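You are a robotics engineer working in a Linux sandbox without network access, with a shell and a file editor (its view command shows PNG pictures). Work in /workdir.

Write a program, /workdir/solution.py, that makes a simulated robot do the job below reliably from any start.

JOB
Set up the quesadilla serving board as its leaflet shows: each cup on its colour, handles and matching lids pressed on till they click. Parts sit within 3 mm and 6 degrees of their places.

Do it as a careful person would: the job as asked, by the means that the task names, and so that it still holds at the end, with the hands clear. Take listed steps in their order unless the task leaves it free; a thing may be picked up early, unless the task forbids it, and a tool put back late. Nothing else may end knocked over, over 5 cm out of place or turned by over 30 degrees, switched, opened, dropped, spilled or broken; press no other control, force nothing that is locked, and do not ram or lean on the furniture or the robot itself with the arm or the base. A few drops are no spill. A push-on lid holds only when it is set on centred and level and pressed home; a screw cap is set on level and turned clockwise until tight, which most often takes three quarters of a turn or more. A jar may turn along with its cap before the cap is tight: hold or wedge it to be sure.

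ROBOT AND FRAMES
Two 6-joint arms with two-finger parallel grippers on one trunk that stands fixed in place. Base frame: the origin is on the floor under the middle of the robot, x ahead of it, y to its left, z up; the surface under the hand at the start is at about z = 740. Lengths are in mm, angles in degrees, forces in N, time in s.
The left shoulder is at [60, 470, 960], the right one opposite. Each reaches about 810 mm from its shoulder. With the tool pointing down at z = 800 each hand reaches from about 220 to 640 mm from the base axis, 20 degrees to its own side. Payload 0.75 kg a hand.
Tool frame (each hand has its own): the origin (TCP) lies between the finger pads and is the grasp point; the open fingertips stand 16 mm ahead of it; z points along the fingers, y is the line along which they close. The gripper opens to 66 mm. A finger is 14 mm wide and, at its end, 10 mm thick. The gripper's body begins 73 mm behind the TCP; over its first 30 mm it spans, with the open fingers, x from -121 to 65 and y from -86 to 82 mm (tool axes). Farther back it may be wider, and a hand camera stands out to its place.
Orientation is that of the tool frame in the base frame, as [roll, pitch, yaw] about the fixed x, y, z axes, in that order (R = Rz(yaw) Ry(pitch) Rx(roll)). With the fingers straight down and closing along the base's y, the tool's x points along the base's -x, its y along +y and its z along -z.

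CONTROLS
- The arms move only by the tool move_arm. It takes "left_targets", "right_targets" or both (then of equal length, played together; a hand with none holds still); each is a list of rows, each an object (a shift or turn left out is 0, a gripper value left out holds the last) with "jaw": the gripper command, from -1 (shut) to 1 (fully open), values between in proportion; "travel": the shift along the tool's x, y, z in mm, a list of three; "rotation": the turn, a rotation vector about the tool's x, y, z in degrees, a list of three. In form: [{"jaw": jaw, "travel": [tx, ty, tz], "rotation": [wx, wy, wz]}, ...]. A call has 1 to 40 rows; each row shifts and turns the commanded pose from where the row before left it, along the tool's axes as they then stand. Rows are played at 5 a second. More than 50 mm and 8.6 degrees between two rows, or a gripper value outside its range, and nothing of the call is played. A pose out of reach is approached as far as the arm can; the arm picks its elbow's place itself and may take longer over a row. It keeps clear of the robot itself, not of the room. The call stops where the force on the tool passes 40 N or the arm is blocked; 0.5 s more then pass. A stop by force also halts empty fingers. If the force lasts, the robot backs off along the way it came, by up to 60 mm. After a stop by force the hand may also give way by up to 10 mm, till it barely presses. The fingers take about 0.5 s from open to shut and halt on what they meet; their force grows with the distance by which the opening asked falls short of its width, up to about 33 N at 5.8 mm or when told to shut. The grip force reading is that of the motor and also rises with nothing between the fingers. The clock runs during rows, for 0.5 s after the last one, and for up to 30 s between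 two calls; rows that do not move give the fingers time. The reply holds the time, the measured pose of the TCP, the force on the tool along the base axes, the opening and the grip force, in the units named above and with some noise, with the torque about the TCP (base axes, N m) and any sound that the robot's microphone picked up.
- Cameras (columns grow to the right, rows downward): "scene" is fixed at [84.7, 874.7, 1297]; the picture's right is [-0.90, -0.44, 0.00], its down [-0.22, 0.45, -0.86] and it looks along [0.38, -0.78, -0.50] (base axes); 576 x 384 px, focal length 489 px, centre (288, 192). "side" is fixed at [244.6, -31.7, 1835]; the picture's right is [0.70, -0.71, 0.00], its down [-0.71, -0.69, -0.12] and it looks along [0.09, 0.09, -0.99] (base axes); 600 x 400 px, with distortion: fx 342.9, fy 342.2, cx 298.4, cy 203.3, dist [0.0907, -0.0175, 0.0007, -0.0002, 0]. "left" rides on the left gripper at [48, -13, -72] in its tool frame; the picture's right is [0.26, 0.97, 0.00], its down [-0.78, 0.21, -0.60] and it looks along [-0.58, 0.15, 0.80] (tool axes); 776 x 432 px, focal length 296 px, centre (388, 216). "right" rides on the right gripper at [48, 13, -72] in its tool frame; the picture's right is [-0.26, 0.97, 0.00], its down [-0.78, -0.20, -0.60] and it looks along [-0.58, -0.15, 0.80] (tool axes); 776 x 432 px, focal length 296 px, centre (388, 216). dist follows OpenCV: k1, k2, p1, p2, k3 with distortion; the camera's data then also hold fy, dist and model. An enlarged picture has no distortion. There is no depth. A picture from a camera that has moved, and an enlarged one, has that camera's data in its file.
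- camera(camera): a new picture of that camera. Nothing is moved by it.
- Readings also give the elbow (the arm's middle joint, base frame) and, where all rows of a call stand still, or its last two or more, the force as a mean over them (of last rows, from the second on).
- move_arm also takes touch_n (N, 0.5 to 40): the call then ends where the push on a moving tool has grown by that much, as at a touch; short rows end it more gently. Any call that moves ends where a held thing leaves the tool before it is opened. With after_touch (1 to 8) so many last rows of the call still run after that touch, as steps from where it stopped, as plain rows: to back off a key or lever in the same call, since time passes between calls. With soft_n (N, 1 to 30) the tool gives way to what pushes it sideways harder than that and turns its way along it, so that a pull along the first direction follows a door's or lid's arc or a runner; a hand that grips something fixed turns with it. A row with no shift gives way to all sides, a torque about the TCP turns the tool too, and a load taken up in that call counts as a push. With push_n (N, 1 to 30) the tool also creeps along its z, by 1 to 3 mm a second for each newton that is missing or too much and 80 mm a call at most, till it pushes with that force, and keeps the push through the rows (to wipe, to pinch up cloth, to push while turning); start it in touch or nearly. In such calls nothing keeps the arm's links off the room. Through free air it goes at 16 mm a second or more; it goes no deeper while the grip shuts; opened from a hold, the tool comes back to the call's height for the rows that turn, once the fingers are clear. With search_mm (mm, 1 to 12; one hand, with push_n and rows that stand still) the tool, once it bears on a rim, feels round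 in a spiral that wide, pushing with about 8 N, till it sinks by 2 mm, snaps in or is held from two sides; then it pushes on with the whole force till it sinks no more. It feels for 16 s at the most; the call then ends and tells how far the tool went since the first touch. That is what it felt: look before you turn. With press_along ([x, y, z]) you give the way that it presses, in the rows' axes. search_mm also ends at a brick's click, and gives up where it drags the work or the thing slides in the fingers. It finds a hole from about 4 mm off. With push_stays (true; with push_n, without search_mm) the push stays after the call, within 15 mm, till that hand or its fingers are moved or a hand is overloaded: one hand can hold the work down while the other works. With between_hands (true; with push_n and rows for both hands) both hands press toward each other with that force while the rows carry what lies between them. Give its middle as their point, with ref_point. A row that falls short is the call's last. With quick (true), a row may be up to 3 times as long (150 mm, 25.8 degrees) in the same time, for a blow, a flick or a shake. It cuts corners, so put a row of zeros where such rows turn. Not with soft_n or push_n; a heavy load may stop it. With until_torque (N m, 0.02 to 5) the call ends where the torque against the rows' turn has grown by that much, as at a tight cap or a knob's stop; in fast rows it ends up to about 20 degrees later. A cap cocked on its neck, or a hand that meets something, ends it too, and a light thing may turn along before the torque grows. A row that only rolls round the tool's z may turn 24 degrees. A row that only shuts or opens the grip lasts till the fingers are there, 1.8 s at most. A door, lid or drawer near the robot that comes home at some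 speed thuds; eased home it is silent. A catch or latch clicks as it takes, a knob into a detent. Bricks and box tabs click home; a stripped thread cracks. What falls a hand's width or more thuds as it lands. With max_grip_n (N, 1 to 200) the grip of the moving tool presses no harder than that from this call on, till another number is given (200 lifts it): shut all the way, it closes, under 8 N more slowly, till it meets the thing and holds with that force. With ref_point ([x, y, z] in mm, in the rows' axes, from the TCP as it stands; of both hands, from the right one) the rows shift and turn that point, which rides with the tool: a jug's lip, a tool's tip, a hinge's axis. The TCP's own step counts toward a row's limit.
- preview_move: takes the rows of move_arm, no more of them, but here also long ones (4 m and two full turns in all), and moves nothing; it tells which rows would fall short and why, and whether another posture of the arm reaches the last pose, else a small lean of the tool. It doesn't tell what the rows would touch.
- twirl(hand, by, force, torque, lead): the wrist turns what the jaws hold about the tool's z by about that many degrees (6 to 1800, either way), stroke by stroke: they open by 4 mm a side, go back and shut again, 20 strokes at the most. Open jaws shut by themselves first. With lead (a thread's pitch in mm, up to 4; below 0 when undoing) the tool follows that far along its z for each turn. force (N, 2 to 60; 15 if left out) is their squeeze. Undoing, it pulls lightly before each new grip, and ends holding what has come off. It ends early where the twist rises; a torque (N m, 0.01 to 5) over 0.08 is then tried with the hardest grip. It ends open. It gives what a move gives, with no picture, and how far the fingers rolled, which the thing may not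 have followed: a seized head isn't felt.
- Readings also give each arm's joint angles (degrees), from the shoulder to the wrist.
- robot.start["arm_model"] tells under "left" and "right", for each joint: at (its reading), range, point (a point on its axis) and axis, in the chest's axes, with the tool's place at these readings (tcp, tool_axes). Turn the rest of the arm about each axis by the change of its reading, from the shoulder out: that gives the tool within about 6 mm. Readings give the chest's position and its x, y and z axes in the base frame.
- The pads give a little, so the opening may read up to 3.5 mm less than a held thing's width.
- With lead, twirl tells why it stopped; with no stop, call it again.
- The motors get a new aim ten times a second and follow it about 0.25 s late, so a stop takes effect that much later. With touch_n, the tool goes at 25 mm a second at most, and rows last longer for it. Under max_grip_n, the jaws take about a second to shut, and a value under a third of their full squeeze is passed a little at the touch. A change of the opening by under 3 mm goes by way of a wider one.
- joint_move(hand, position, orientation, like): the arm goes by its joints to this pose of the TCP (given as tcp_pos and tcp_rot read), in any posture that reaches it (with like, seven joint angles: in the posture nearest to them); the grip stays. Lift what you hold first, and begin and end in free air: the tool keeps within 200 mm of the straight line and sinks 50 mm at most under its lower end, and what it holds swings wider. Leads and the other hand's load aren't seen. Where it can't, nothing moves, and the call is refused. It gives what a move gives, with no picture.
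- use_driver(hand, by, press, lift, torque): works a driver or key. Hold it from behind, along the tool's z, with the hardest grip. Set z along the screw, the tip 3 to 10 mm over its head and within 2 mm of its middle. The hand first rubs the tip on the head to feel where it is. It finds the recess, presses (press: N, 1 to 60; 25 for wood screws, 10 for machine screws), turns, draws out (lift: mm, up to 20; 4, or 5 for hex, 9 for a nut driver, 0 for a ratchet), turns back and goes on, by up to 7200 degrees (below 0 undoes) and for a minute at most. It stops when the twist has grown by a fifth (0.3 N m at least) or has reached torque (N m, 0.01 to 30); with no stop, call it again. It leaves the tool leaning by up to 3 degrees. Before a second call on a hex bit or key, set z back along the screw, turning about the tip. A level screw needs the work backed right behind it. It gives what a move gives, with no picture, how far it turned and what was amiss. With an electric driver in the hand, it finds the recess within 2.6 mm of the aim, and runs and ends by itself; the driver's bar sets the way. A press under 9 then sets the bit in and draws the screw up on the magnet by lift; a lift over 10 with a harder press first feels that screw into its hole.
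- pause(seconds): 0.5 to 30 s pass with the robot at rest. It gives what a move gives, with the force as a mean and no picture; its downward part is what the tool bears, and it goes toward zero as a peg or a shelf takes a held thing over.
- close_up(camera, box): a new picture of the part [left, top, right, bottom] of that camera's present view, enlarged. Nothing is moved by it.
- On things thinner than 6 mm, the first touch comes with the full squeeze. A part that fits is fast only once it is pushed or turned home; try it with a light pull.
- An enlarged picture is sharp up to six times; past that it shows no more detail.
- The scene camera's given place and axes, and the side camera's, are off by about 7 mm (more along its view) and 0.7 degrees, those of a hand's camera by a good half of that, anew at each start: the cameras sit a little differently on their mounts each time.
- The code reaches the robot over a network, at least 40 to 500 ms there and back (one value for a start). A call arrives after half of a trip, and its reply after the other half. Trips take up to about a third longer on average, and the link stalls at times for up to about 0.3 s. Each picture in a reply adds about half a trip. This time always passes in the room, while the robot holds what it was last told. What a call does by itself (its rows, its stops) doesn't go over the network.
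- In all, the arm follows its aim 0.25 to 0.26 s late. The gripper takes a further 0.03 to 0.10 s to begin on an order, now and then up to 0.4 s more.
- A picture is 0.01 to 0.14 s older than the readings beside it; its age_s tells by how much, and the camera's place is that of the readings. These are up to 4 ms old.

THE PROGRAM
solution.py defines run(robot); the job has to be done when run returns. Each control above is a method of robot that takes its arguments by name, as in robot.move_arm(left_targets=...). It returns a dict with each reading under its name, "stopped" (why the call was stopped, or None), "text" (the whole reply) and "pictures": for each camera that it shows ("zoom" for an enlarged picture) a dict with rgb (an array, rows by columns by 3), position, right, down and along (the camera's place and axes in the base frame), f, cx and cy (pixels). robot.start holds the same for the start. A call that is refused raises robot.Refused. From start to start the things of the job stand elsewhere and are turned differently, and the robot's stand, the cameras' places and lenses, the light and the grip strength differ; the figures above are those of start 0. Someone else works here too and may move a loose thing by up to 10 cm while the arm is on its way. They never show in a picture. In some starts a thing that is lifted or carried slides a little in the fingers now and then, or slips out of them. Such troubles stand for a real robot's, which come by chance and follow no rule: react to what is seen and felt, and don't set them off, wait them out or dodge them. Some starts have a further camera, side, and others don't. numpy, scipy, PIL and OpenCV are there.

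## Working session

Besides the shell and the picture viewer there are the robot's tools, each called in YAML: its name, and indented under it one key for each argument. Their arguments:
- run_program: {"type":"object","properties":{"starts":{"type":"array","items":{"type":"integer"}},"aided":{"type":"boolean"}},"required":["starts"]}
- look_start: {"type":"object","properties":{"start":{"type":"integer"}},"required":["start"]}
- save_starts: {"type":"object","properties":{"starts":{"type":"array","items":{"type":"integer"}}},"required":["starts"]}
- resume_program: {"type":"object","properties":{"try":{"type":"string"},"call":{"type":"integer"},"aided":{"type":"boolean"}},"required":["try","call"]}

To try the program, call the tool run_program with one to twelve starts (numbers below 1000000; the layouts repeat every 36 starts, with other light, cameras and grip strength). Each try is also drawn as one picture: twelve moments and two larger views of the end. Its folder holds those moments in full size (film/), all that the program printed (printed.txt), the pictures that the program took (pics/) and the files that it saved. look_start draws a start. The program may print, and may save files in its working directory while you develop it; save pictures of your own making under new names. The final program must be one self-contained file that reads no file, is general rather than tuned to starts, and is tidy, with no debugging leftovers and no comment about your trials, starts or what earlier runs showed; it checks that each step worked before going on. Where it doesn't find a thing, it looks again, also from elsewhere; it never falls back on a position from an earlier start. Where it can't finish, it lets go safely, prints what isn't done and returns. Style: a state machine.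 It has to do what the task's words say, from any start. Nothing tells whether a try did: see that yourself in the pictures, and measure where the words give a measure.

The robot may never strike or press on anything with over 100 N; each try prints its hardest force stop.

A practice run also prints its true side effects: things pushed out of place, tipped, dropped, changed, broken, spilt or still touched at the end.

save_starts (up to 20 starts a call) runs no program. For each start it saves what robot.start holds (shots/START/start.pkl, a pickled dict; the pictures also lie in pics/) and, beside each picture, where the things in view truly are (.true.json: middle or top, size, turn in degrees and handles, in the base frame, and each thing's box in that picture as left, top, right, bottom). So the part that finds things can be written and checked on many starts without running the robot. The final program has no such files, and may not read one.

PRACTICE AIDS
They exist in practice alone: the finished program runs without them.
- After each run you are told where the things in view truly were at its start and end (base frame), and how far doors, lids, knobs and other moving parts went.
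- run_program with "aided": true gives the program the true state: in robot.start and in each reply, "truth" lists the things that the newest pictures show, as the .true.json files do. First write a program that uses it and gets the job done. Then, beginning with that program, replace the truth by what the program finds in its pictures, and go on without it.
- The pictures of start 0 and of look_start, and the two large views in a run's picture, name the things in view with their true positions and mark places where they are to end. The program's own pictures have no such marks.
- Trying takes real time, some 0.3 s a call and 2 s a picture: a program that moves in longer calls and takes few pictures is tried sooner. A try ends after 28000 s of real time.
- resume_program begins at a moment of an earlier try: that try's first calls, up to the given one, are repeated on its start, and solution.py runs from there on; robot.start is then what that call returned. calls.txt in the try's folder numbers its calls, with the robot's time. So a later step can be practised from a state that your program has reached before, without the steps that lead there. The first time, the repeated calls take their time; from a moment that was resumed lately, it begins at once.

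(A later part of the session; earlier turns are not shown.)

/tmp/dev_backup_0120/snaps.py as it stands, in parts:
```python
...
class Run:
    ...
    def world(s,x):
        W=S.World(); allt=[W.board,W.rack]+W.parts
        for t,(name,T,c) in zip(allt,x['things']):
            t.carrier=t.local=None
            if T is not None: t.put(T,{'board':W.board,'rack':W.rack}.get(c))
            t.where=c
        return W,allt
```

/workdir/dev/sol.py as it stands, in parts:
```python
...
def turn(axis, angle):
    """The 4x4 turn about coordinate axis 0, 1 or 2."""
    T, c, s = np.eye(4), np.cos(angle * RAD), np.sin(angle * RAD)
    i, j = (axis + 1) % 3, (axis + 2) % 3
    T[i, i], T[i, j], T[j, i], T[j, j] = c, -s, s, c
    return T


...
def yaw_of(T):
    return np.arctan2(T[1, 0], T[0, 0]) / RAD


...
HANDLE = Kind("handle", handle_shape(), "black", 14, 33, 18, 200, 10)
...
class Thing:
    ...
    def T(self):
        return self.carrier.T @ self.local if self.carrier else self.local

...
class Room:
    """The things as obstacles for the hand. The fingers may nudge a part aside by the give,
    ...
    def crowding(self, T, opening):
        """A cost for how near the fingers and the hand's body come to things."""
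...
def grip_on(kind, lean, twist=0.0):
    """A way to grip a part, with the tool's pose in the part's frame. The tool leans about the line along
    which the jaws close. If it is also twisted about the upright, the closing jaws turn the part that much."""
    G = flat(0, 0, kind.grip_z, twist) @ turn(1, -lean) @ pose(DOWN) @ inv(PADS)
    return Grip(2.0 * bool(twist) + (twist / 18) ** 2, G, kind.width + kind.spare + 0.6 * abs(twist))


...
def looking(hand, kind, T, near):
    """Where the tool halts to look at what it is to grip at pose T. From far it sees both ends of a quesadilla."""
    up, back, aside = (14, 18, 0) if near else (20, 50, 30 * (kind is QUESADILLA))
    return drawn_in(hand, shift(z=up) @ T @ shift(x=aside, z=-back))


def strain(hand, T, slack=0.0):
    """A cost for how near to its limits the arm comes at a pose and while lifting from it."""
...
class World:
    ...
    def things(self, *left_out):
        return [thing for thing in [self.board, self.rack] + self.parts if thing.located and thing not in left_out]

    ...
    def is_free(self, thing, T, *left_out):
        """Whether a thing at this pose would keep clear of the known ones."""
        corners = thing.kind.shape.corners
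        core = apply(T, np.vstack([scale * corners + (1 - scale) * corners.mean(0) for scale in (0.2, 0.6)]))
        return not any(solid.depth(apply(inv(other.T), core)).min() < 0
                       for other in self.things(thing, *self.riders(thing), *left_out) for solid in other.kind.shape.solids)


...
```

```bash
cd /workdir/dev; cat p4_arm.py; cat p2_shapes.py
```

```text
# ---------------------------------------------------------------- moving an arm

LIMITS = np.array([[-100, -110, 18.5, -150, 12, -170], [100, -13, 160, 150, 120, 170]], float)
WIDE_OPEN = 66.0
CLEAR_Z = 848.0


class Trouble(Exception):
    """A step did not go as it should."""


def within_limits(q, slack=0.0):
    return bool((q > LIMITS[0] - slack).all() and (q < LIMITS[1] + slack).all())


def can_reach(hand, T, slack=0.0):
    return norm(wrist(hand, T)) < REACH + slack and within_limits(inverse(hand, T), slack)


def drawn_in(hand, T, spare=0.0):
    """The pose, drawn level toward the shoulder as far as is needed to reach it."""
    w = wrist(hand, T)
    room = np.sqrt(max((REACH - spare) ** 2 - w[2] ** 2, 1.0))
    return shift(*(w[:2] * min(0.0, room / norm(w[:2]) - 1))) @ T


def heading(hand, point):
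    way = np.asarray(point, float) - SHOULDER[hand]
    return np.arctan2(way[1], way[0]) / RAD


def parked(hand):
    point = (340, 500 * SIDE[hand], 1030)
    return flat(*point, heading(hand, point)) @ pose(DOWN)


def peering(hand, point, distance, yaw=0.0, lean=0.0):
    """A pose from which the hand's camera sees a point, clear of the fingers. The line of sight is turned
    by yaw from the arm's heading and leans by lean, and also outward as far as the arm needs."""
    sight = turn(2, yaw) @ turn(1, -lean) @ pose(DOWN) @ shift(z=-distance) @ turn(1, 14) @ shift(*-nominal_mount(hand)[:3, 3])
    for outward in range(0, 60, 3):
        T = flat(*point, heading(hand, point)) @ turn(1, -outward) @ sight
        if can_reach(hand, T):
            return T
    return None


def line(A, B, step, twist=0.0):
    """Poses from after A up to B. The twist is the part of the turn that is made about the upright."""
    rest = rotvec(inv(A) @ turn(2, -twist) @ B)
    count = int(max(1, np.ceil(max(norm(B[:3, 3] - A[:3, 3]) / step, (abs(twist) + norm(rest)) / (0.2 * step)))))
    return [pose(turn(2, twist * t)[:3, :3] @ A[:3, :3] @ rot(rest * t), A[:3, 3] + t * (B[:3, 3] - A[:3, 3]))
            for t in np.arange(1, count + 1) / count]


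def swing(hand, A, B, step):
    """A way from A to B that keeps a held part upright, or else one on which all joints turn evenly."""
    qa, qb = inverse(hand, A), inverse(hand, B)
    near = (qb[0] - qa[0]) - (qb[5] - qa[5])
    D = B[:3, :3] @ A[:3, :3].T
    twist = np.arctan2(D[1, 0] - D[0, 1], D[0, 0] + D[1, 1]) / RAD
    twist += 360 * round((near - twist) / 360)
    way = [drawn_in(hand, T, -4.0) for T in line(A, B, step, twist)]
    joints = np.array([qa] + [inverse(hand, T) for T in way])
    if within_limits(joints, 3.5) and np.abs(np.diff(joints, axis=0)).max() < 30:
        return way
    return [forward(hand, q) for q in np.linspace(qa, qb, len(way) + 2)[1:]]


class Arm:
    """One arm. Poses given to it are true ones. Its joints stick, so each is commanded ahead of where it
    is to come to rest, by a lead that depends on the way it moves; a trim takes up the rest."""

    LEADS = np.array([[-0.15, 0.0, -0.7, -0.15, -0.25, -0.2], [0.15, -0.35, -0.05, 0.2, 0.25, 0.2]])
    SLACK = np.array([[0.08, 0.5, 0.25, 0.15, 0.15, 0.15], [0.08, 0.12, 0.25, 0.15, 0.15, 0.15]])
    EASY = np.array([0, -0.9, -0.5, 0, 0, 0])
    located = True

    def __init__(self, robot, hand):
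        self.robot, self.hand, self.calibration = robot, hand, Calibration(hand)
        self.rising, self.lifting_lead = np.ones(6, bool), -2.3
        self.bias, self.load, self.span, self.sounds = np.zeros(3), None, 0.0, []
        self.take(robot.start)
        self.lose_command()

    def take(self, reply):
        self.reply, self.opening = reply, reply[self.hand + "_opening"]
        turned = Rotation.from_euler("xyz", reply[self.hand + "_tcp_rot"], degrees=True).as_matrix()
        self.reading = pose(turned, reply[self.hand + "_tcp_pos"] + self.bias)
        self.hear(reply)

    def hear(self, reply):
        heard = " ".join(re.findall("^heard.*", reply["text"], re.MULTILINE))
        self.sounds += [(sound, self.reading) for sound in re.findall("snap|click|pop", heard)]

    def clicked(self):
        """Whether the last sound was that of something going home."""
        return bool(self.sounds) and self.sounds[-1][0] != "pop"

    def lose_command(self, lag=0.0):
        """A push or a stop of either arm sets the commanded pose anew, to about the measured one."""
        self.command = forward(self.hand, inverse(self.hand, self.reading) + lag)
        self.trim, self.anchored = np.zeros(3), False

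    @property
    def tool(self):
        return self.calibration.true(self.reading)

    T = tool

    def look(self):
        reply = self.robot.camera(camera=self.hand)
        self.picture = reply["pictures"][self.hand]
        self.hear(reply)
        view = self.calibration.view(self.picture, fingers(round(self.opening)))
        self.bias = self.bias + np.clip(0.2 * (view.reading - self.reading)[:3, 3], -0.05, 0.05)
        self.reading = view.reading
        return view

    def play(self, rows, **options):
        """Plays rows; returns why they were cut short, if they were."""
        for first in range(0, len(rows), 40):
            self.take(self.robot.move_arm(**{self.hand + "_targets": rows[first:first + 40]}, **options))
            stopped = self.reply["stopped"] or ("out of reach" if "out of reach" in self.reply["text"] else None)
            if stopped or "push_n" in options or "touch_n" in options:
                self.lose_command(self.EASY * bool(self.reply["stopped"]))
                return stopped
        return None

    def rows_to(self, command):
        rows = []
        for T in line(self.command, command, 42.0):
            step, self.command = offset(self.command, T), T
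            rows.append({"travel": step[:3].tolist(), "rotation": step[3:].tolist()})
        return rows

    def follow(self, poses, rest=1, jaws=None, learn=True, **options):
        """Moves through the poses, one in each row."""
        q, rows = inverse(self.hand, self.reading), []
        first = q[1]
        for T in poses:
            aim = self.calibration.reading(T)
            target = inverse(self.hand, aim)
            self.rising = target - q > np.where(self.rising, -self.SLACK[0], self.SLACK[1])
            q = np.where((target > q) == self.rising, target, q)
            lead = np.where(self.rising, self.LEADS[1], self.LEADS[0])
            lever = norm(wrist(self.hand, aim)[:2]) / 500
            lead[1] += 0.0 if self.rising[1] else self.lifting_lead * lever
            rows += self.rows_to(shift(*self.trim) @ forward(self.hand, target + lead))
        if jaws is not None:
            rows[0]["jaw"] = jaw_value(jaws)
        stopped = self.play(rows + [{}] * rest, **options)
        if stopped or norm((aim - self.reading)[:3, 3]) > 35:
            raise Trouble(f"the {self.hand} arm did not get there: {stopped or 'it is held back'}")
        reached = inverse(self.hand, self.reading)
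        if learn and not self.rising[1]:
            self.lifting_lead += 0.4 * np.clip(target[1] - reached[1], -1, 1) * (reached[1] < first - 0.5)
            learn, reached[1] = reached[1] > first - 2, target[1]
        if learn:
            self.trim = np.clip(self.trim + 0.6 * (aim - forward(self.hand, reached))[:3, 3], -12, 12)

    def move(self, T, step, **options):
        self.follow(line(self.tool, T, step), **options)

    def settle(self, T, within):
        """Comes down to a pose, and corrects itself till it is that near to it, without rising again."""
        sunk = 0.0
        for _ in range(6):
            self.move(shift(z=sunk) @ T, 2.5)
            too_high = (self.tool - T)[2, 3]
            if apart(self.tool, T) < within and too_high < within + 0.7 or abs(too_high) > 4.5 or self.clicked():
                break
            self.trim[2] += 0.4 * max(0.0, sunk - too_high)
            sunk = min(sunk, too_high)

    def lift(self, height):
        """Goes straight up, gently at first."""
        A = self.tool
        self.move(shift(z=8) @ A, 3, learn=False)
        self.trim[:2] += 0.7 * np.clip((A - self.tool)[:2, 3], -5, 5)
        self.follow(line(shift(z=8) @ A, shift(z=18) @ A, 5) + line(shift(z=18) @ A, shift(z=height) @ A, 10), learn=self.anchored)

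    def press(self, force, **options):
        """Pushes straight down; tells whether a click was heard."""
        if not self.rising[1]:
            self.play(self.easing())
        down = -UP @ self.tool[:3, :3]
        if not self.play([{}] * (3 if options else 8), push_n=force, press_along=down.tolist(), **options) and force > 5:
            self.play([{"travel": (1.5 * down).tolist()}] * 5, touch_n=0.5)
        return self.clicked()

    def holds(self):
        return max(self.span - 6, 1.5) < self.opening < self.span + 2.5

    def clasp(self, span, force):
        """Shuts the jaws; tells whether they have met something of that width."""
        self.span = span
        self.set_jaws(0, max_grip_n=force)
        if not self.holds():
            self.play([{}] * 5)
        return self.holds()

    def travel(self, T, jaws=None):
        """Goes to a pose, over all that stands on the table."""
        points = np.vstack([FINGER_WEDGE] + [solid.corners for solid in HAND_BODY]
                           + ([apply(self.load.local, self.load.kind.shape.corners)] if self.load else []))

        def raised(P):
            return drawn_in(self.hand, shift(z=max(0.0, CLEAR_Z - apply(P, points)[:, 2].min())) @ P, -4.0)

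        A, step = self.tool, 30.0 if self.load else 40.0
        up, over = raised(A), raised(T)
        if not self.anchored:
            self.follow(line(A, up, step), learn=False)
            self.anchor()
            A = up = self.tool
        across = [raised(P) for P in swing(self.hand, up, over, step)]
        self.follow(line(A, up, step) + across + [over] + line(over, T, 0.7 * step), rest=2, jaws=jaws)

    def anchor(self):
        """Makes the commanded pose known again."""
        self.command = drawn_in(self.hand, self.command, 3.0)
        angles = Rotation.from_matrix(self.command[:3, :3]).as_euler("xyz", degrees=True)
        self.take(self.robot.joint_move(hand=self.hand, position=self.command[:3, 3].tolist(), orientation=angles.tolist(),
                                        like=list(self.reply[self.hand + "_joint angles"])))
        self.trim, self.anchored = np.zeros(3), True

    def easing(self):
        """Rows that take the strain off the joints, so that the hand doesn't spring."""
        self.rising[1] = True
        return self.rows_to(forward(self.hand, inverse(self.hand, self.reading) + self.EASY))

    def set_jaws(self, opening, **options):
        """A stop by force halts the jaws too, and then they are told again."""
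        for _ in range(3):
            if not self.play(self.easing() + [{"jaw": jaw_value(opening)}, {}], **options):
                break


def jaw_value(opening):
    return float(np.clip(2 * opening / WIDE_OPEN - 1, -1, 1))


# ---------------------------------------------------------------- the things of the job

TABLE_Z, BOARD_Z = 740.0, 764.0
SLOTS = [-112.0 + 29 * k for k in range(5)]
WELL_U, HOLE_U, PEG_U, PEG_V = 54.0, 105.0, 143.0, 36.0
RACK_SLOTS, RACK_HOLES, RACK_HOLE_Y = (-60, -30, 0, 30, 60), (-50, 0, 50), -80
DISH_Z = 68.5
LANES = {"red": -63.0, "white": 0.0, "green": 63.0}
DARKER, YELLOWER = (-1, 0, 0), (0, 0, 1)
TINT = {"red": (0, 1, 0), "white": (0.7, -0.5, -0.5), "green": (0, -1, 0)}


def rectangle(x0, x1, y0, y1, z=0.0):
    return [(x0, y0, z), (x1, y0, z), (x1, y1, z), (x0, y1, z)]


class BoardShape(Shape):
    """The board, with its origin in the middle of its top and x toward the wells."""

    def __init__(self):
        marks = [loop(rectangle(u - 3.6, u + 3.6, -25.6, 25.6), 3, DARKER, trim=1) for u in SLOTS]
        for colour, v in LANES.items():
            marks += [circle(WELL_U, v, -9.6, 14, 3, TINT[colour]), circle(WELL_U, v, 0, 24, 4, DARKER, 0.4),
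                      circle(HOLE_U, v, 0, 4.8, 2, DARKER)]
        marks.append(loop(rectangle(-160, 160, -100, 100), 6, DARKER, 0.5, trim=2))
        super().__init__([Solid(box(-160, 160, -100, 100, -24, 0), drawn=False)], marks)

    def seen_marks(self, eye):
        place, inward = self.marks[:, :3], self.marks[:, 6:9]
        at_top = place + (eye - place) * (place[:, 2:] / (place[:, 2:] - eye[2]))
        sunk = (place[:, 2] < 0) & (np.linalg.norm((at_top - place - 14 * inward)[:, :2], axis=1) > 22.5)
        facing = ((eye - place) * inward).sum(1) < 0
        near_side = (self.marks[:, 12] == 0.5) & facing
        return self.marks[~(sunk | near_side)]


def rack_shape():
    slots = [loop(rectangle(x - 3.6, x + 3.6, -25.6, 25.6, 18), 3, DARKER, 0.6, trim=1) for x in RACK_SLOTS]
    holes = [circle(x, RACK_HOLE_Y, 18, 4.8, 2, DARKER, 0.6) for x in RACK_HOLES]
    return Shape([Solid(box(-72.4, 72.4, -96.5, 48.7, 0, 18))], slots + holes, crease=0.7)


def cup_shape(colour, whole=False):
    wall, rim = lathe([(20.2, 0), (23.4, 18), (25.2, 31.8)]), lathe([(26, 31.8), (26, 32.7), (25.1, 33.6)])
    return Shape([Solid(wall, drawn=whole), Solid(rim)], [circle(0, 0, 33.6, 22.8, 2, weight=0.7)], TINT[colour], 0.8)


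def lid_shape(colour):
    return Shape([Solid(lathe([(26.7, 5), (26.7, 8.1), (26, 8.8)])), Solid(lathe([(7.4, 8.8), (7.4, 21.6)], 16), 1.5),
                  Solid(lathe([(8.3, 21.6), (8.3, 23.5), (7.3, 24.5)], 16), 1.5)], contrast=TINT[colour], crease=0.3)


def rounded(x, z, radius, count=5):
    """A quarter circle that rounds the corner at (x, z)."""
    return [(x - radius + radius * np.cos(a), z - radius + radius * np.sin(a)) for a in np.linspace(0, np.pi / 2, count)]


def handle_shape():
    bar = np.vstack([box(-49.7 + 6.9 - y, 49.7 - 6.9 + y, -y, y, 32.3 - z, 32.3 + z) for y, z in rounded(6.9, 5.8, 3.5, 3)])
    posts = [Solid(lathe([(7.9, 0), (7.9, 26.5)], 16, x)) for x in (-PEG_V, PEG_V)]
    return Shape([Solid(bar)] + posts, contrast=DARKER, crease=0)


def divider_shape():
    plate = [(side * x, z) for side in (1, -1) for x, z in rounded(41, 45.8, 8) + [(41, 12)]]
    return Shape([Solid(slab(plate, 5.8)), Solid(box(-25, 25, -2.9, 2.9, 0, 12))], crease=0.7)


def spoon_shape():
    dish = [np.insert(ring(k, 24)[:, :2] * (11.2, 16.1) + (0, DISH_Z), 1, y, axis=1)
            for k, y in ((1, -2.45), (0.945, -0.2), (0.66, 1.8), (0.35, 2.75))]
    return Shape([Solid(lathe([(3.9, 0), (3.9, 55.6)], 12), 2.5), Solid(np.vstack(dish), 1.2)], crease=0.1)


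def quesadilla_shape():
    arc, inner = (ring(1, 32)[:17, :2] * size for size in ((52.3, 51.7), (51.6, 50.3)))
    seams = [np.r_[np.insert(a + t * (b - a), 1, side * 4.6), np.insert(unit(b - a), 1, 0), 0, -side, 0, YELLOWER, 1]
             for side in (1, -1) for a, b in zip(arc, arc[1:]) for t in (1 / 6, 3 / 6, 5 / 6)]
    layers = [Solid(slab(inner.clip((-99, 0.6)), 9.1), 0.7)] + [Solid(slab(arc, 2.8) + (0, y, 0)) for y in (-5.95, 5.95)]
    return Shape(layers, [np.array(seams)], [YELLOWER, (0, 0, 0), (0, 0, 0)], crease=0)


FINGER_WEDGE = np.array([(x, y, 16.0) for x in (8.2, -1.7) for y in (0.1, 1.95)]
                        + [(x, y, -36.4) for x in (18.65, -20.7) for y in (5.4, 25.0)])
FINGER_ROOT = np.array([(x, y, z) for x, z, y0, y1 in ((18, -36, 5, 25), (-21, -36, 5, 25), (25, -46, 6, 30),
                                                       (28, -58, 6, 32), (25, -75, 6, 34), (-32, -60, 6, 32),
                                                       (-32, -75, 6, 34)) for y in (y0, y1)], float)
FINGERTIP = np.array([3.3, 0.0, 16.0])
FINGER = [Solid(box(-3.7, 10.3, 0, 10, -4, 16)), Solid(FINGER_WEDGE), Solid(FINGER_ROOT)]
HAND_BODY = [Solid(box(*sides), drawn=False) for sides in ((-122, -30, -28, 28, -140, -92), (-32, 32, -86, 86, -115, -73),
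                                                           (30, 66, -32, 32, -105, -68), (-45, 45, -45, 45, -230, -110))]


@functools.lru_cache(maxsize=None)
def fingers(opening, drawn=False):
    return Shape([Solid((piece + (0, opening / 2, 0)) * (1, side, 1), 1.0, drawn and piece is FINGER_WEDGE)
                  for side in (1, -1) for piece in (FINGER_WEDGE, FINGER_ROOT)], contrast=DARKER, crease=0)


class Kind:
    """A sort of part. Its origin is the middle of its foot, and x is its long axis. It is gripped across y
    at grip_z, where it is so wide, with the jaws open by spare more; it enters its seat by depth."""

    def __init__(self, name, shape, colour=None, width=0.0, grip_z=0.0, spare=0.0, squeeze=0.0, depth=0.0, round_=False):
        self.name, self.shape, self.colour, self.round = name, shape, colour, round_
        self.whole = cup_shape(colour, True) if name == "cup" else shape
        self.title, self.clicks = f"{colour} {name}" if round_ else name, name in ("handle", "lid")
        self.width, self.grip_z, self.spare, self.squeeze, self.depth = width, grip_z, spare, squeeze, depth
        self.height = shape.corners[:, 2].max()
        self.turns = range(0, 360, 15) if round_ else (0, 180)
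        self.leans = sorted(range(0 if round_ or name == "spoon" else -56, 57, 8), key=abs)


BOARD = Kind("board", BoardShape())
RACK = Kind("rack", rack_shape(), "grey")
HANDLE = Kind("handle", handle_shape(), "black", 14, 33, 18, 200, 10)
DIVIDER = Kind("divider", divider_shape(), None, 6, 35, 12, 200, 12)
SPOON = Kind("spoon", spoon_shape(), None, 7, 46, 24, 22, 16)
QUESADILLA = Kind("quesadilla", quesadilla_shape(), "orange", 15, 44, 10, 15, 34)
CUPS = {c: Kind("cup", cup_shape(c), c, 52, 26, 14, 20, 9, True) for c in LANES}
LIDS = {c: Kind("lid", lid_shape(c), c, 16, 19, 18, 200, 5, True) for c in LANES}
RACK_SEATS = [(DIVIDER, flat(x, 0, 6, 90)) for x in RACK_SLOTS] + [(SPOON, flat(x, RACK_HOLE_Y, 4)) for x in RACK_HOLES]
LEAFLET_STEPS = [
    [(HANDLE, flat(u, 0, 0, 90)) for u in (-PEG_U, PEG_U)],
    [(DIVIDER, flat(u, 0, -12, 90)) for u in SLOTS],
    [(CUPS[c], flat(WELL_U, v, -9)) for c, v in LANES.items()],
    [(LIDS[c], flat(WELL_U, v, 19.5)) for c, v in LANES.items()],
    [(SPOON, flat(HOLE_U, v, -16)) for v in LANES.values()],
    [(QUESADILLA, flat(u + 14.5, 0, 0, 90)) for u in SLOTS[:4]],
]


class Thing:
    """Something in the room. If it stands in a carrier (the board, the rack or a hand), it moves with that.
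    While it is missing, its haunts are the seats that it may be in; if it was dropped, it may have fallen anyhow."""

    def __init__(self, kind, local=None, carrier=None):
        self.kind, self.local, self.carrier = kind, local, carrier
        self.haunts, self.dropped, self.fallen = [], False, False

    @property
    def located(self):
        return self.local is not None and (self.carrier is None or self.carrier.located)

    @property
    def T(self):
        return self.carrier.T @ self.local if self.carrier else self.local

    @property
    def corners(self):
        return apply(self.T, self.kind.shape.corners)

    def put(self, T, carrier=None):
        self.carrier, self.local = carrier, inv(carrier.T) @ T if carrier else T


class Seat(Thing):
    """A place for a part, which it enters by depth. One that belongs to no step of the leaflet is a stop on the way."""

    def __init__(self, kind, local, carrier, depth=0.0, step=None):
        super().__init__(kind, local, carrier)
        self.depth, self.step = depth, step
        self.part, self.tries, self.searches, self.attempts = None, 0, 0, []
```

```bash
cd /workdir/dev; cat snaps.py lg.sh x1.py devlog.py tw2.py t26.py ed.py; bash lg.sh 029_start25 | head -60
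```

```text
"views of a run with the things as believed then"
import pickle, rec, sol as S, numpy as np
KINDS={k.title:k for k in [S.BOARD,S.RACK,S.HANDLE,S.DIVIDER,S.SPOON,S.QUESADILLA,*S.CUPS.values(),*S.LIDS.values()]}
class Run:
        s.snaps=[]
        with open(path+'/snaps.pkl','rb') as f:
            try:
                while True: s.snaps.append(pickle.load(f))
            except EOFError: pass
        s.calls=[c for c in rec.load(path) if not isinstance(c[2],str)]; s.by={x['n']:x for x in s.snaps}
        s.cal={x['hand']:x['cal'] for x in s.snaps}
    def picture(s,x): return rec.unpack(s.calls[x['n']][2])['pictures'][x['hand']]
    def view(s,x):
        C=S.Calibration(x['hand']); C.values,C.mount=s.cal[x['hand']] if x['state']=='CALIBRATE' else x['cal']
        return C.view(s.picture(x),S.fingers(round(x['op'])))
    def world(s,x):
        W=S.World(); allt=[W.board,W.rack]+W.parts
        for t,(name,T,c) in zip(allt,x['things']):
            t.carrier=t.local=None
            if T is not None: t.put(T,{'board':W.board,'rack':W.rack}.get(c))
            t.where=c
        return W,allt
#!/bin/bash
# lg.sh RUN [from to]: short log, or the full log between two call numbers
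d=$(ls -d /workdir/runs/$1* /tmp/mock/$1 2>/dev/null|head -1)
if [ -z "$2" ]; then grep -e '=====' -e 'play push' -e '!!' -e 'RELEASE' -e heard -e 'out of reach' -e checked -e shown -e 'spot' $d/log.txt | sed -e 's/ | stopped in row . (.* hand)//' -e 's/play push_n=/P/' -e 's/ search_mm=/s/' -e 's/ grip [0-9.]*//' -e 's/the \(left\|right\) went:/went/' -e 's/  */ /g' | cut -c1-170
else awk -v a=$2 -v b=$3 '$1>=a && $1<=b' $d/log.txt | sed 's/  */ /g' | cut -c1-220; fi
import rec, devlog
def run(robot):
    robot=rec.Recorder(robot); say=devlog.hook(globals(),robot); J=Job(robot); J.run(); print(robot.n,'calls',round(robot.t))
"dev only: logging hooks, applied to the solution's globals"
import numpy as np, cv2, os, dbg, types, time, builtins, pickle
np.set_printoptions(suppress=True,precision=1,linewidth=220,floatmode='fixed')
def hook(g,robot,pics=True):
    S=types.SimpleNamespace(**g); Arm,World,Job=g['Arm'],g['World'],g['Job']
    os.makedirs('dbg',exist_ok=True); log=open('log.txt','w'); st={'quiet':0}
    def say(*a): print(robot.n,*a,file=log,flush=True)
    def pr(*a): say('!!',*a); builtins.print(robot.n,*a)
    g['say']=say; g['print']=pr
    follow=Arm.follow
    def f(s,poses,*a,**k):
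        try: return follow(s,poses,*a,**k)
        finally:
            T=s.tool; W=poses[-1]
            say('move',s.hand[0],len(poses),W[:3,3],'err',T[:3,3]-W[:3,3],'%.1f'%S.norm(S.rotvec(T@S.inv(W))),'Fz',s.reply[s.hand+'_contact_force'][2],'op',s.opening,sound(s.reply))
    Arm.follow=f
    def sound(r):
        t=[l for l in r['text'].split('\n') if not l.startswith(('left_','right_','time_s','chest')) and l.strip() and 'joints allow' not in l]
        return ' | '.join(t).replace('; the commanded pose is now the measured one','').replace('tool went since the first touch','went').replace('it sank and bears again, or is held from two sides','sank')[:300]
    play=Arm.play
    def p(s,rows,**k):
        r=play(s,rows,**k)
        if k: say('play',' '.join('%s=%s'%(a,b) for a,b in k.items() if a!='press_along'),s.tool[:3,3],'op',s.opening,'grip',s.reply[s.hand+'_grip_force'],'F',np.array(s.reply[s.hand+'_contact_force']),sound(s.reply))
        return r
    Arm.play=p
    fit=World.fit; cnt=[0]
    def w(s,views,thing,T,sigma,*a,**k):
        st['infit']=1; r=fit(s,views,thing,T,sigma,*a,**k); st['infit']=0
        if st['quiet']: return r
        cnt[0]+=1
        say('fit',cnt[0],thing.kind.title,'sup %.2f seen %.0f share %.2f'%(r.support,r.seen,r.share),'d',S.offset(T,r.T),'at',r.T[:3,3])
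        if pics:
            im=np.hstack([dbg.draw(S,v,[(s.shape(thing),r.T,s.blockers(thing,r.T))]+([(S.fingers(round(thing.carrier.opening),True),views[0].tool)] if v is not views[0] and isinstance(thing.carrier,Arm) else [])) for v in views[:2]]); cv2.putText(im,'%d #%d %s %.2f'%(robot.n,cnt[0],thing.kind.title,r.support),(5,425),0,.6,(0,255,0),2)
            cv2.imwrite('dbg/%03d.jpg'%cnt[0],im)
        return r
    World.fit=w
    track=g['track']
    def tr(views,shape,T,sigma,*a,**k):
        r=track(views,shape,T,sigma,*a,**k)
        if isinstance(shape,S.Group) and st['state']=='PASS_ON' and not st.get('infit'):
            cnt[0]+=1; say('both',cnt[0],'sup %.2f seen %.0f'%(r.support,r.seen),S.offset(T,r.T)); cv2.imwrite('dbg/%03d.jpg'%cnt[0],dbg.draw(S,views[0],[(shape,r.T,[])]))
        elif len(shape.corners)==len(S.fingers(10,True).corners): say('fingers sup %.2f seen %.0f'%(r.support,r.seen),S.offset(T,r.T))
        return r
    g['track']=tr
    spot=World.spot
    def sp(s,views,plan,thing,*a):
        st['quiet']+=1
        try: r=spot(s,views,plan,thing,*a)
        finally: st['quiet']-=1
        say('spot',thing.kind.title,' '.join('%.2f(%d,%d,%d)'%(m,T[0,3],T[1,3],S.yaw_of(T)) for m,T in r[:7])); return r
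    World.spot=sp
    spf=World.spot_fallen
    def sf(s,views,plan,thing):
        st['quiet']+=1
        try: r=spf(s,views,plan,thing)
        finally: st['quiet']-=1
        T=getattr(robot,'truth',None) or []; T=T['things'] if isinstance(T,dict) else T
        say('spot_fallen',thing.kind.title,' '.join('%.2f%s lean %d'%(m,S.apply(T,thing.kind.shape.middle),S.lean_of(T)) for m,T in r[:3]),'TRUE',[(t['name'][:5],t['centre'],t['tilt']) for t in T if thing.kind.name in t['name']]); return r
    World.spot_fallen=sf
    look=Arm.look; snaps=open('snaps.pkl','wb')
    def lk(s):
        v=look(s); J=st.get('job')
        if J:
            W=J.world; allt=[W.board,W.rack]+W.parts
            pickle.dump(dict(n=robot.n,hand=s.hand,frame=v.frame,tool=v.tool,op=s.opening,state=st['state'],part=allt.index(J.part) if J.part else -1,truth=getattr(robot,'truth',None),cal=(s.calibration.values,s.calibration.mount),
              things=[(t.kind.title,t.T.copy() if t.located else None,'table' if t.carrier is None else 'hand' if isinstance(t.carrier,Arm) else t.carrier.kind.name) for t in allt]),snaps); snaps.flush()
        return v
    Arm.look=lk
    known={}
    def true_offset(seat):
        T=getattr(robot,'truth',None); T=T['things'] if isinstance(T,dict) else T or []
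        for t in T:
            if t['name']=='serving board': known['B']=S.flat(*t['centre'][:2],764,t['yaw'])
        if 'B' not in known or not seat.located: return ''
        B=known['B']; B=B if abs((S.yaw_of(B)-S.yaw_of(seat.carrier.T)+180)%360-180)<90 else B@S.turn(2,180)
        B=S.flat(*B[:3,3],S.yaw_of(B)); P=B@seat.local@S.shift(z=seat.kind.height/2)
        c=[t for t in T if seat.kind.name in t['name'] and S.norm(np.array(t['centre'])-P[:3,3])<25]
        return 'TRUE %s yaw %.0f tilt %s'%(S.apply(S.inv(P),c[0]['centre']),(c[0]['yaw']-S.yaw_of(B)+90)%180-90,c[0]['tilt']) if c else ''
    step=Job.step
    def stp(s,state):
        n=st['state']=state.name; st['job']=s
        if n=='APPROACH': say('=====',s.part.kind.title,'from',s.part.T[:3,3],'to',s.seat.local[:2,3],'' if s.seat is s.goal else 'RELAY',s.carry.hand,'cost %.1f lean %.0f open %.0f'%(s.carry.cost,180-S.lean_of(s.carry.held),s.carry.grip.opening))
        elif n=='RELEASE': say('--',n,'height %.1f'%s.height(),'off',(s.arm.load.T-s.target())[:2,3])
        elif n!='CHOOSE': say('--',n)
        before=list(s.unchecked); was=s.arm.load and s.arm.load.local
        try: r=step(s,state)
        except (S.Trouble,robot.Refused): raise
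        except Exception:
            import traceback; pr('BUG',traceback.format_exc()[-700:]); raise
        if n=='SHOW': say('shown',s.arm.load.kind.title,S.offset(was,s.arm.load.local))
        for part,seat in before if n=='CHECK' else ():
            if (part,seat) not in s.unchecked: say('checked',part.kind.title,min((S.offset(seat.local@S.turn(2,a),part.local) for a in (0,180)),key=lambda e:S.norm(e[3:]) if not part.kind.round else 0) if part.located else 'LOST','ok' if seat.part else 'NOT OK' if seat is s.goal else '-',true_offset(seat))
        return r
    Job.step=stp
    return say
"planning only, on the stored layouts, with one thing moved at random"
import sys,time,glob,pickle,copy,multiprocessing as mp,cv2
from sol import *; import sol as S, cs, snaps
from tworld import R
cv2.setNumThreads(1); np.set_printoptions(suppress=True,precision=0,linewidth=200)
def prep(p):
    D,V=cs.load(p); W=World(); W.board.put(D['board'])
    for n,T in D['things']:
        th=next((t for t in W.missing() if t.kind.title==n),None)
        if th: th.put(T)
    W.find=lambda *a:[]; W.survey(V); return [(t.kind.title,t.local) for t in [W.board,W.rack]+W.parts[8:]],W.bare
def sim(a):
    name,(things,bare),seed=a; rng=np.random.default_rng(seed); J=Job(R); W=J.world; tops=[W.board,W.rack]+W.parts[8:]
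    for t,(n,T) in zip(tops,things): t.put(T)
    mid=W.board.T[1,3]; W.plan=Plan(220,780,mid-540,mid+440,3.0); W.bare=bare; out=[]; t0=time.time(); note=''
    while seed:
        t=tops[rng.integers(len(tops))]; old=t.T; a=rng.uniform(0,6.3); d=rng.uniform(50,100)
        t.put(shift(d*np.cos(a),d*np.sin(a))@old@turn(2,rng.uniform(-20,20)))
        P=apply(t.T,t.kind.shape.skin)
        ok=P[:,0].min()>235 and P[:,0].max()<715 and P[:,1].max()<mid+430 and all(s.depth(apply(inv(o.T),P)).min()>4 for o in W.things(t,*W.riders(t)) for s in o.kind.shape.solids) and all(s.depth(apply(inv(t.T),apply(o.T,o.kind.shape.skin))).min()>4 for o in W.things(t,*W.riders(t)) for s in t.kind.shape.solids)
        if ok: note='%s->%s'%(t.kind.title,t.T[:2,3]); break
        t.put(old)
    for _ in range(60):
        try:
            if J.choose() is not State.APPROACH: break
        except Trouble as e: out.append('--%s%s'%(J.goal.kind.title,[p.T[:2,3].round().tolist() for p in W.things(*[s.part for s in J.seats]) if p.kind is J.goal.kind])); J.goal.tries=99; continue
        c=J.carry; k=J.part.kind
        if J.seat is not J.goal or c.cost>9: out.append('%s%s%d/%.0f%s'%(k.name[0].upper(),c.hand[0],c.lean,c.cost,'' if J.seat is J.goal else '>b' if J.seat.carrier else '>t'))
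        J.part.put(J.seat.T,J.seat.carrier)
        if J.seat is J.goal: J.seat.part=J.part
    print(name,seed,note,' '.join(out),'%.0fs'%(time.time()-t0),flush=True)
if __name__=='__main__':
    try: L=pickle.load(open('/tmp/lay.pkl','rb'))
    except Exception:
        ps={int(p.split('start')[1])%36:p for p in sorted(glob.glob('/tmp/ds/*'))}
        L={k:prep(p) for k,p in ps.items()}; pickle.dump(L,open('/tmp/lay.pkl','wb'))
    mp.Pool(2).map(sim,[(k,L[k],s and s*100+k) for s in map(int,sys.argv[1:]) for k in sorted(L)],1)
import mock,sol as S,numpy as np,dbg
np.set_printoptions(suppress=True,precision=1,linewidth=200)
R=mock.Mock(2,seed=2); print(R.board.T[:3,3],S.yaw_of(R.board.T),{h:R.cal[h].values[:6] for h in R.cal})
tr=S.track; ims=[]
def t(views,shape,T,sigma,*a,**k):
    r=tr(views,shape,T,sigma,*a,**k)
    if shape is S.BOARD.shape: print(R.n,'sup %.2f seen %d'%(r.support,r.seen),T[:3,3],round(S.yaw_of(T)),'->',r.T[:3,3],S.offset(T,r.T)); ims.append(dbg.draw(S,views[0],[(shape,T),(shape,r.T)]))
    return r
S.track=t
ca=S.calibrate
def c(*a):
    r=ca(*a); print('   cal',r[0][:3,3],r[1]); return r
S.calibrate=c
J=S.Job(R)
for i in range(2):
    try: J.calibrate(); break
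    except S.Trouble as e: print(e); J.setbacks+=1
dbg.grid(ims[:6],2,s=.6)
def sub(path,*pairs):
    s=open(path).read()
    for a,b in pairs:
        assert s.count(a)==1,(path,a,s.count(a))
        s=s.replace(a,b)
    open(path,'w').write(s)
52 spot rack 0.69(450,333,-90) 0.68(450,333,-90) 0.22(309,333,89) 0.17(426,-363,0) 0.14(325,347,76) 0.14(494,-435,-97) 0.09(396,-362,-1)
52 spot handle 0.76(662,179,106) 0.74(662,179,106) 0.73(633,47,43) 0.48(622,39,43) 0.35(648,62,43) 0.30(653,207,106) 0.27(309,-177,90)
52 spot red cup 0.48(713,-142,0) 0.43(714,-143,0) 0.36(712,-143,0) 0.36(714,-142,0) 0.34(475,-249,0) 0.29(468,-247,0) 0.27(472,-249,0)
52 spot white cup 0.78(628,-41,0) 0.36(339,-279,0) 0.25(763,194,0) 0.24(752,168,0) 0.20(762,-443,0) 0.18(754,-394,0) 0.16(604,-441,0)
52 spot green cup 0.74(608,-296,0) 0.65(608,-296,0) 0.58(608,-296,0) 0.57(608,-296,0) 0.57(608,-296,0) 0.29(387,-205,0) 0.29(388,-201,0)
52 spot red lid 0.90(473,-247,0) 0.71(473,-247,0) 0.67(473,-248,0) 0.65(473,-248,0) 0.64(473,-247,0) 0.40(734,-146,0) 0.40(734,-146,0)
52 spot white lid 0.92(338,-282,0) 0.25(762,-33,0) 0.24(778,-404,0) 0.23(778,94,0) 0.23(377,-447,0) 0.21(612,-460,0) 0.21(779,-447,0)
52 spot green lid 0.87(384,-201,0) 0.78(384,-201,0) 0.71(384,-201,0)
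52 spot quesadilla 0.81(610,310,-3) 0.74(615,181,89) 0.72(508,436,-3) 0.70(702,349,98) 0.54(608,310,-2) 0.53(613,199,100) 0.52(487,435,6)
56 spot red cup 0.57(714,-141,0) 0.50(714,-140,0) 0.45(714,-141,0) 0.42(714,-140,0) 0.41(714,-141,0) 0.39(714,-141,0) 0.14(764,-1,0)
56 ===== handle from [662.6 179.5 739.6] to [-40.0 -72.0] RELAY left cost 12.5 lean 32 open 61
76 -- RELEASE height 1.7 off [0.7 0.1]
81 checked handle [-0.0 -0.1 -0.2 -0.0 -0.0 0.1] - 
81 ===== handle from [382.7 106.2 763.7] to [143.0 0.0] right cost 2.0 lean 32 open 32
102 P14s3.0 [460.8 -76.0 806.6] op 13.0 F [-2.4 -2.0 3.1] went [-0.7, -4.5, -10.6] | heard: snap: sank
102 -- RELEASE height -0.1 off [ 1.4 -2.1]
107 checked handle [ 0.2 -0.2 0.0 -0.0 -0.0 0.1] ok 
107 !! CHOOSE: no way found to bring a handle to its place
117 spot handle 0.80(633,47,43) 0.50(624,40,43) 0.49(633,47,43) 0.31(602,19,42) 0.30(582,-3,46) 0.26(662,74,42) 0.25(606,247,-2)
117 !! CHOOSE: no way found to bring a handle to its place
124 spot handle 0.80(633,47,43) 0.80(633,48,43) 0.43(644,58,43) 0.32(605,22,42) 0.29(584,-4,49) 0.24(607,277,175) 0.24(605,246,175)
124 !! CHOOSE: no way found to bring a handle to its place
131 spot handle 0.80(633,47,43) 0.49(633,47,43) 0.32(614,30,43) 0.30(603,20,42) 0.28(583,-4,49) 0.26(606,247,-3) 0.23(658,71,42)
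131 ===== divider from [449.9 273.1 745.8] to [4.0 0.0] left cost 0.3 lean 8 open 18
149 P3 [458.9 63.5 797.5] op 4.6 F [ 0.4 -2.0 4.3] 
149 -- RELEASE height -1.1 off [-0.0 -0.1]
154 checked divider [-0.3 -0.4 -0.1 -0.0 -0.0 -0.2] ok 
154 ===== divider from [450.4 393.1 746.3] to [-25.0 0.0] left cost 0.1 lean 0 open 18
174 P3 [457.5 92.9 795.5] op 4.9 F [ 0.4 -0.9 12.5] 
174 -- RELEASE height -1.0 off [ 0.2 -0.0]
179 checked divider [-0.3 -0.3 -1.2 -0.0 -0.0 0.1] ok 
179 ===== divider from [449.9 363.2 745.9] to [-54.0 0.0] left cost 0.0 lean 0 open 18
199 P3 [455.6 122.9 795.1] op 4.7 F [ 0.0 -1.1 5.4] 
199 -- RELEASE height -1.0 off [-0.2 1.0]
204 checked divider [-0.4 0.5 -1.2 -0.0 0.0 0.2] ok 
204 ===== divider from [449.8 333.4 746.0] to [-83.0 0.0] left cost 0.0 lean 0 open 18
224 P3 [455.7 150.5 797.0] op 4.9 F [-0.8 1.1 8.8] 
224 -- RELEASE height -1.2 off [-0.4 -0.3]
229 checked divider [-0.4 -0.1 -1.5 -0.0 -0.0 0.2] ok 
229 ===== divider from [449.7 303.5 746.1] to [-112.0 0.0] left cost 0.0 lean 0 open 18
249 P3 [454.2 179.6 805.5] op 4.8 F [-2.7 1.9 3.0] 
250 P7s3.0 [455.1 181.5 795.3] op 4.8 F [ 4.3 -9.4 10.5] went [0.7, 1.6, -0.4]
252 -- RELEASE height -1.6 off [-0.1 0.7]
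257 checked divider [-0.4 0.7 -0.2 0.0 -0.0 0.1] ok 
257 ===== red cup from [ 714.6 -141.0 739.4] to [ 54.0 -63.0] right cost 9.9 lean 48 open 66
284 P3 [392.7 11.3 789.2] op 50.9 F [-3.0 -8.5 7.0] 
284 -- RELEASE height 0.4 off [0.8 0.0]
289 checked red cup [-0.7 0.7 -0.8 0.0 0.9 45.0] ok 
289 ===== white cup from [629.0 -41.2 740.2] to [54.0 0.0] right cost 15.0 lean 48 open 66
309 P3 [453.9 11.4 797.9] op 51.3 F [ 0.0 -2.2 4.1] 
310 P7s3.0 [455.6 12.2 790.3] op 51.3 F [1.0 0.9 1.0] went [1.5, 0.8, -7.1]: sank
311 -- RELEASE height 0.5 off [2.6 0.7]
316 checked white cup [ 0.1 0.7 0.1 0.2 -0.1 60.0] ok 
316 ===== green cup from [ 608.4 -296.9 738.4] to [54.0 63.0] right cost 3.8 lean 32 open 66
329 move r 16 [519.1 15.1 872.9] err [ 46.3 -166.2 5.8] 33.7 Fz -0.4 op 10.5 heard: thud | stopped in row 10 (right hand): the held thing left the tool
329 !! ALIGN: the right arm did not get there: stopped in row 10 (right hand): the held thing left the tool; the commanded pose is now the measured one
341 spot_fallen green cup 0.46[ 587.1 -262.0 766.3] lean 153 0.46[ 587.1 -262.1 766.4] lean 153 0.43[ 594.6 -268.0 765.9] lean 40 TRUE []
341 ===== green cup from [ 581.1 -257.6 781.3] to [54.0 63.0] right cost 0.5 lean 180 open 66
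343 !! APPROACH: the green cup is not where it was
356 spot_fallen green cup 0.53[ 588.5 -262.5 757.5] lean 1 0.53[ 588.4 -262.6 757.6] lean 2 0.53[ 588.5 -262.5 757.4] lean 1 TRUE []
```

```bash
cd /workdir/dev; cat > t27.py <<'EOF'
import snaps,sol as S,numpy as np,dbg,cv2
np.set_printoptions(suppress=True,precision=1,linewidth=200)
R=snaps.Run('/workdir/runs/029_start25')
print([x['n'] for x in R.snaps][:60])
x=[s for s in R.snaps if s['n']>=131][0]
W,allt=R.world(x)
for t in allt:
    if t.located: print(t.kind.title,t.T[:3,3],round(S.yaw_of(t.T)),t.where)
h=[t for t in allt if t.kind is S.HANDLE and t.where=='table'][0]
for leeway in S.LEEWAYS:
  room=S.Room(W.things(h),*leeway)
  for hand in S.HANDS:
    for tw in (0,12,-12,24,-24,36,-36,48,-48):
      row=[]
      for lean in sorted(S.HANDLE.leans):
        g=S.grip_on(S.HANDLE,lean,tw)
        best='  .'
        for yaw in (0,180):
            P=h.T@S.turn(2,yaw)@g.pose
            st=S.strain(hand,P,leeway[1])
            if st<np.inf:
                c=room.crowding(P,g.opening); l=[room.crowding(S.looking(hand,S.HANDLE,P,n),66) for n in (True,False)]
                best='  c' if c==np.inf else '  l' if np.inf in l else '%3d'%(st+c+sum(l)/2)
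        row.append(best)
      print(leeway,hand,'%4d'%tw,W.is_free(h,h.T@S.turn(2,tw)),''.join(row))
EOF
python t27.py; ls /workdir/runs/029_start25
```

```text
[7, 9, 11, 13, 15, 17, 19, 21, 23, 25, 27, 32, 34, 36, 38, 40, 42, 44, 46, 48, 50, 52, 54, 56, 61, 63, 71, 73, 81, 86, 88, 96, 98, 107, 115, 117, 122, 124, 129, 131, 133, 135, 143, 145, 154, 158, 160, 168, 170, 179, 183, 185, 193, 195, 204, 208, 210, 218, 220, 229]
board [455.4  67.6 764.2] -88 table
rack [450.2 333.1 739.9] -90 table
divider [450.6 393.1 745.9] 0 rack
divider [450.4 363.1 745.9] 0 rack
divider [450.2 333.1 745.9] 0 rack
divider [450.1 303.1 745.9] 0 rack
divider [449.9 273.1 745.8] 0 rack
spoon [370.5 383.5 743.9] -90 rack
spoon [370.2 333.5 743.9] -90 rack
spoon [369.9 283.5 743.9] -90 rack
handle [461.8 -75.5 764. ] 3 board
red cup [ 714.6 -141.   739.4] 0 table
white cup [629.  -41.2 740.2] 0 table
green cup [ 608.4 -296.9  738.4] 0 table
red lid [ 473.  -247.1  739.8] 0 table
white lid [ 338.8 -282.2  739.8] 0 table
green lid [ 384.8 -201.8  739.6] 0 table
quesadilla [610.9 310.7 741.9] -4 table
quesadilla [615.8 181.7 740.4] 90 table
quesadilla [508.9 436.3 741.3] -3 table
quesadilla [702.3 349.4 740.7] 99 table
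calls.txt
dbg
film
film.png
log.txt
pics
printed.txt
rec.pkl
snaps.pkl
solution.pyTraceback (most recent call last):
  File "/workdir/dev/t27.py", line 19, in <module>
    P=h.T@S.turn(2,yaw)@g.pose
      ~~~^~~~~~~~~~~~~~
ValueError: matmul: Input operand 0 does not have enough dimensions (has 0, gufunc core with signature (n?,k),(k,m?)->(n?,m?) requires 1)
```

look_start:
  start: 25

```text
time_s: 0.0
left_tcp_pos: [400.0, 341.0, 979.2]
left_tcp_rot: [179.8, -0.5, 180.0]
left_contact_force: [0.9, 0.7, -0.3]
left_ft_torque: [0.01, 0.0, -0.04]
left_opening: 65.8
left_grip_force: 0.1
left_joint angles: [20.8, 3.1, 0.0, 101.9, 0.0, 75.6, 20.7]
left_elbow: [132.1, 442.3, 1257.0]
right_tcp_pos: [351.7, -34.1, 955.5]
right_tcp_rot: [-179.3, -0.5, -179.9]
right_contact_force: [-0.2, -0.2, 0.1]
right_ft_torque: [0.02, -0.01, 0.02]
right_opening: 65.9
right_grip_force: 0.1
right_joint angles: [56.2, 36.9, 0.0, 54.9, 0.1, 89.1, 56.0]
right_elbow: [188.2, -279.3, 1164.4]
chest position: [0.0, -0.0, 960.0]
chest axes: [[1.0, 0.0, 0.0], [0.0, 1.0, 0.0], [0.0, 0.0, 1.0]]
pictures: runs/030_start25/pics/000_scene.png, runs/030_start25/pics/000_right.png, runs/030_start25/pics/000_left.png, runs/030_start25/pics/000_side.png
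```

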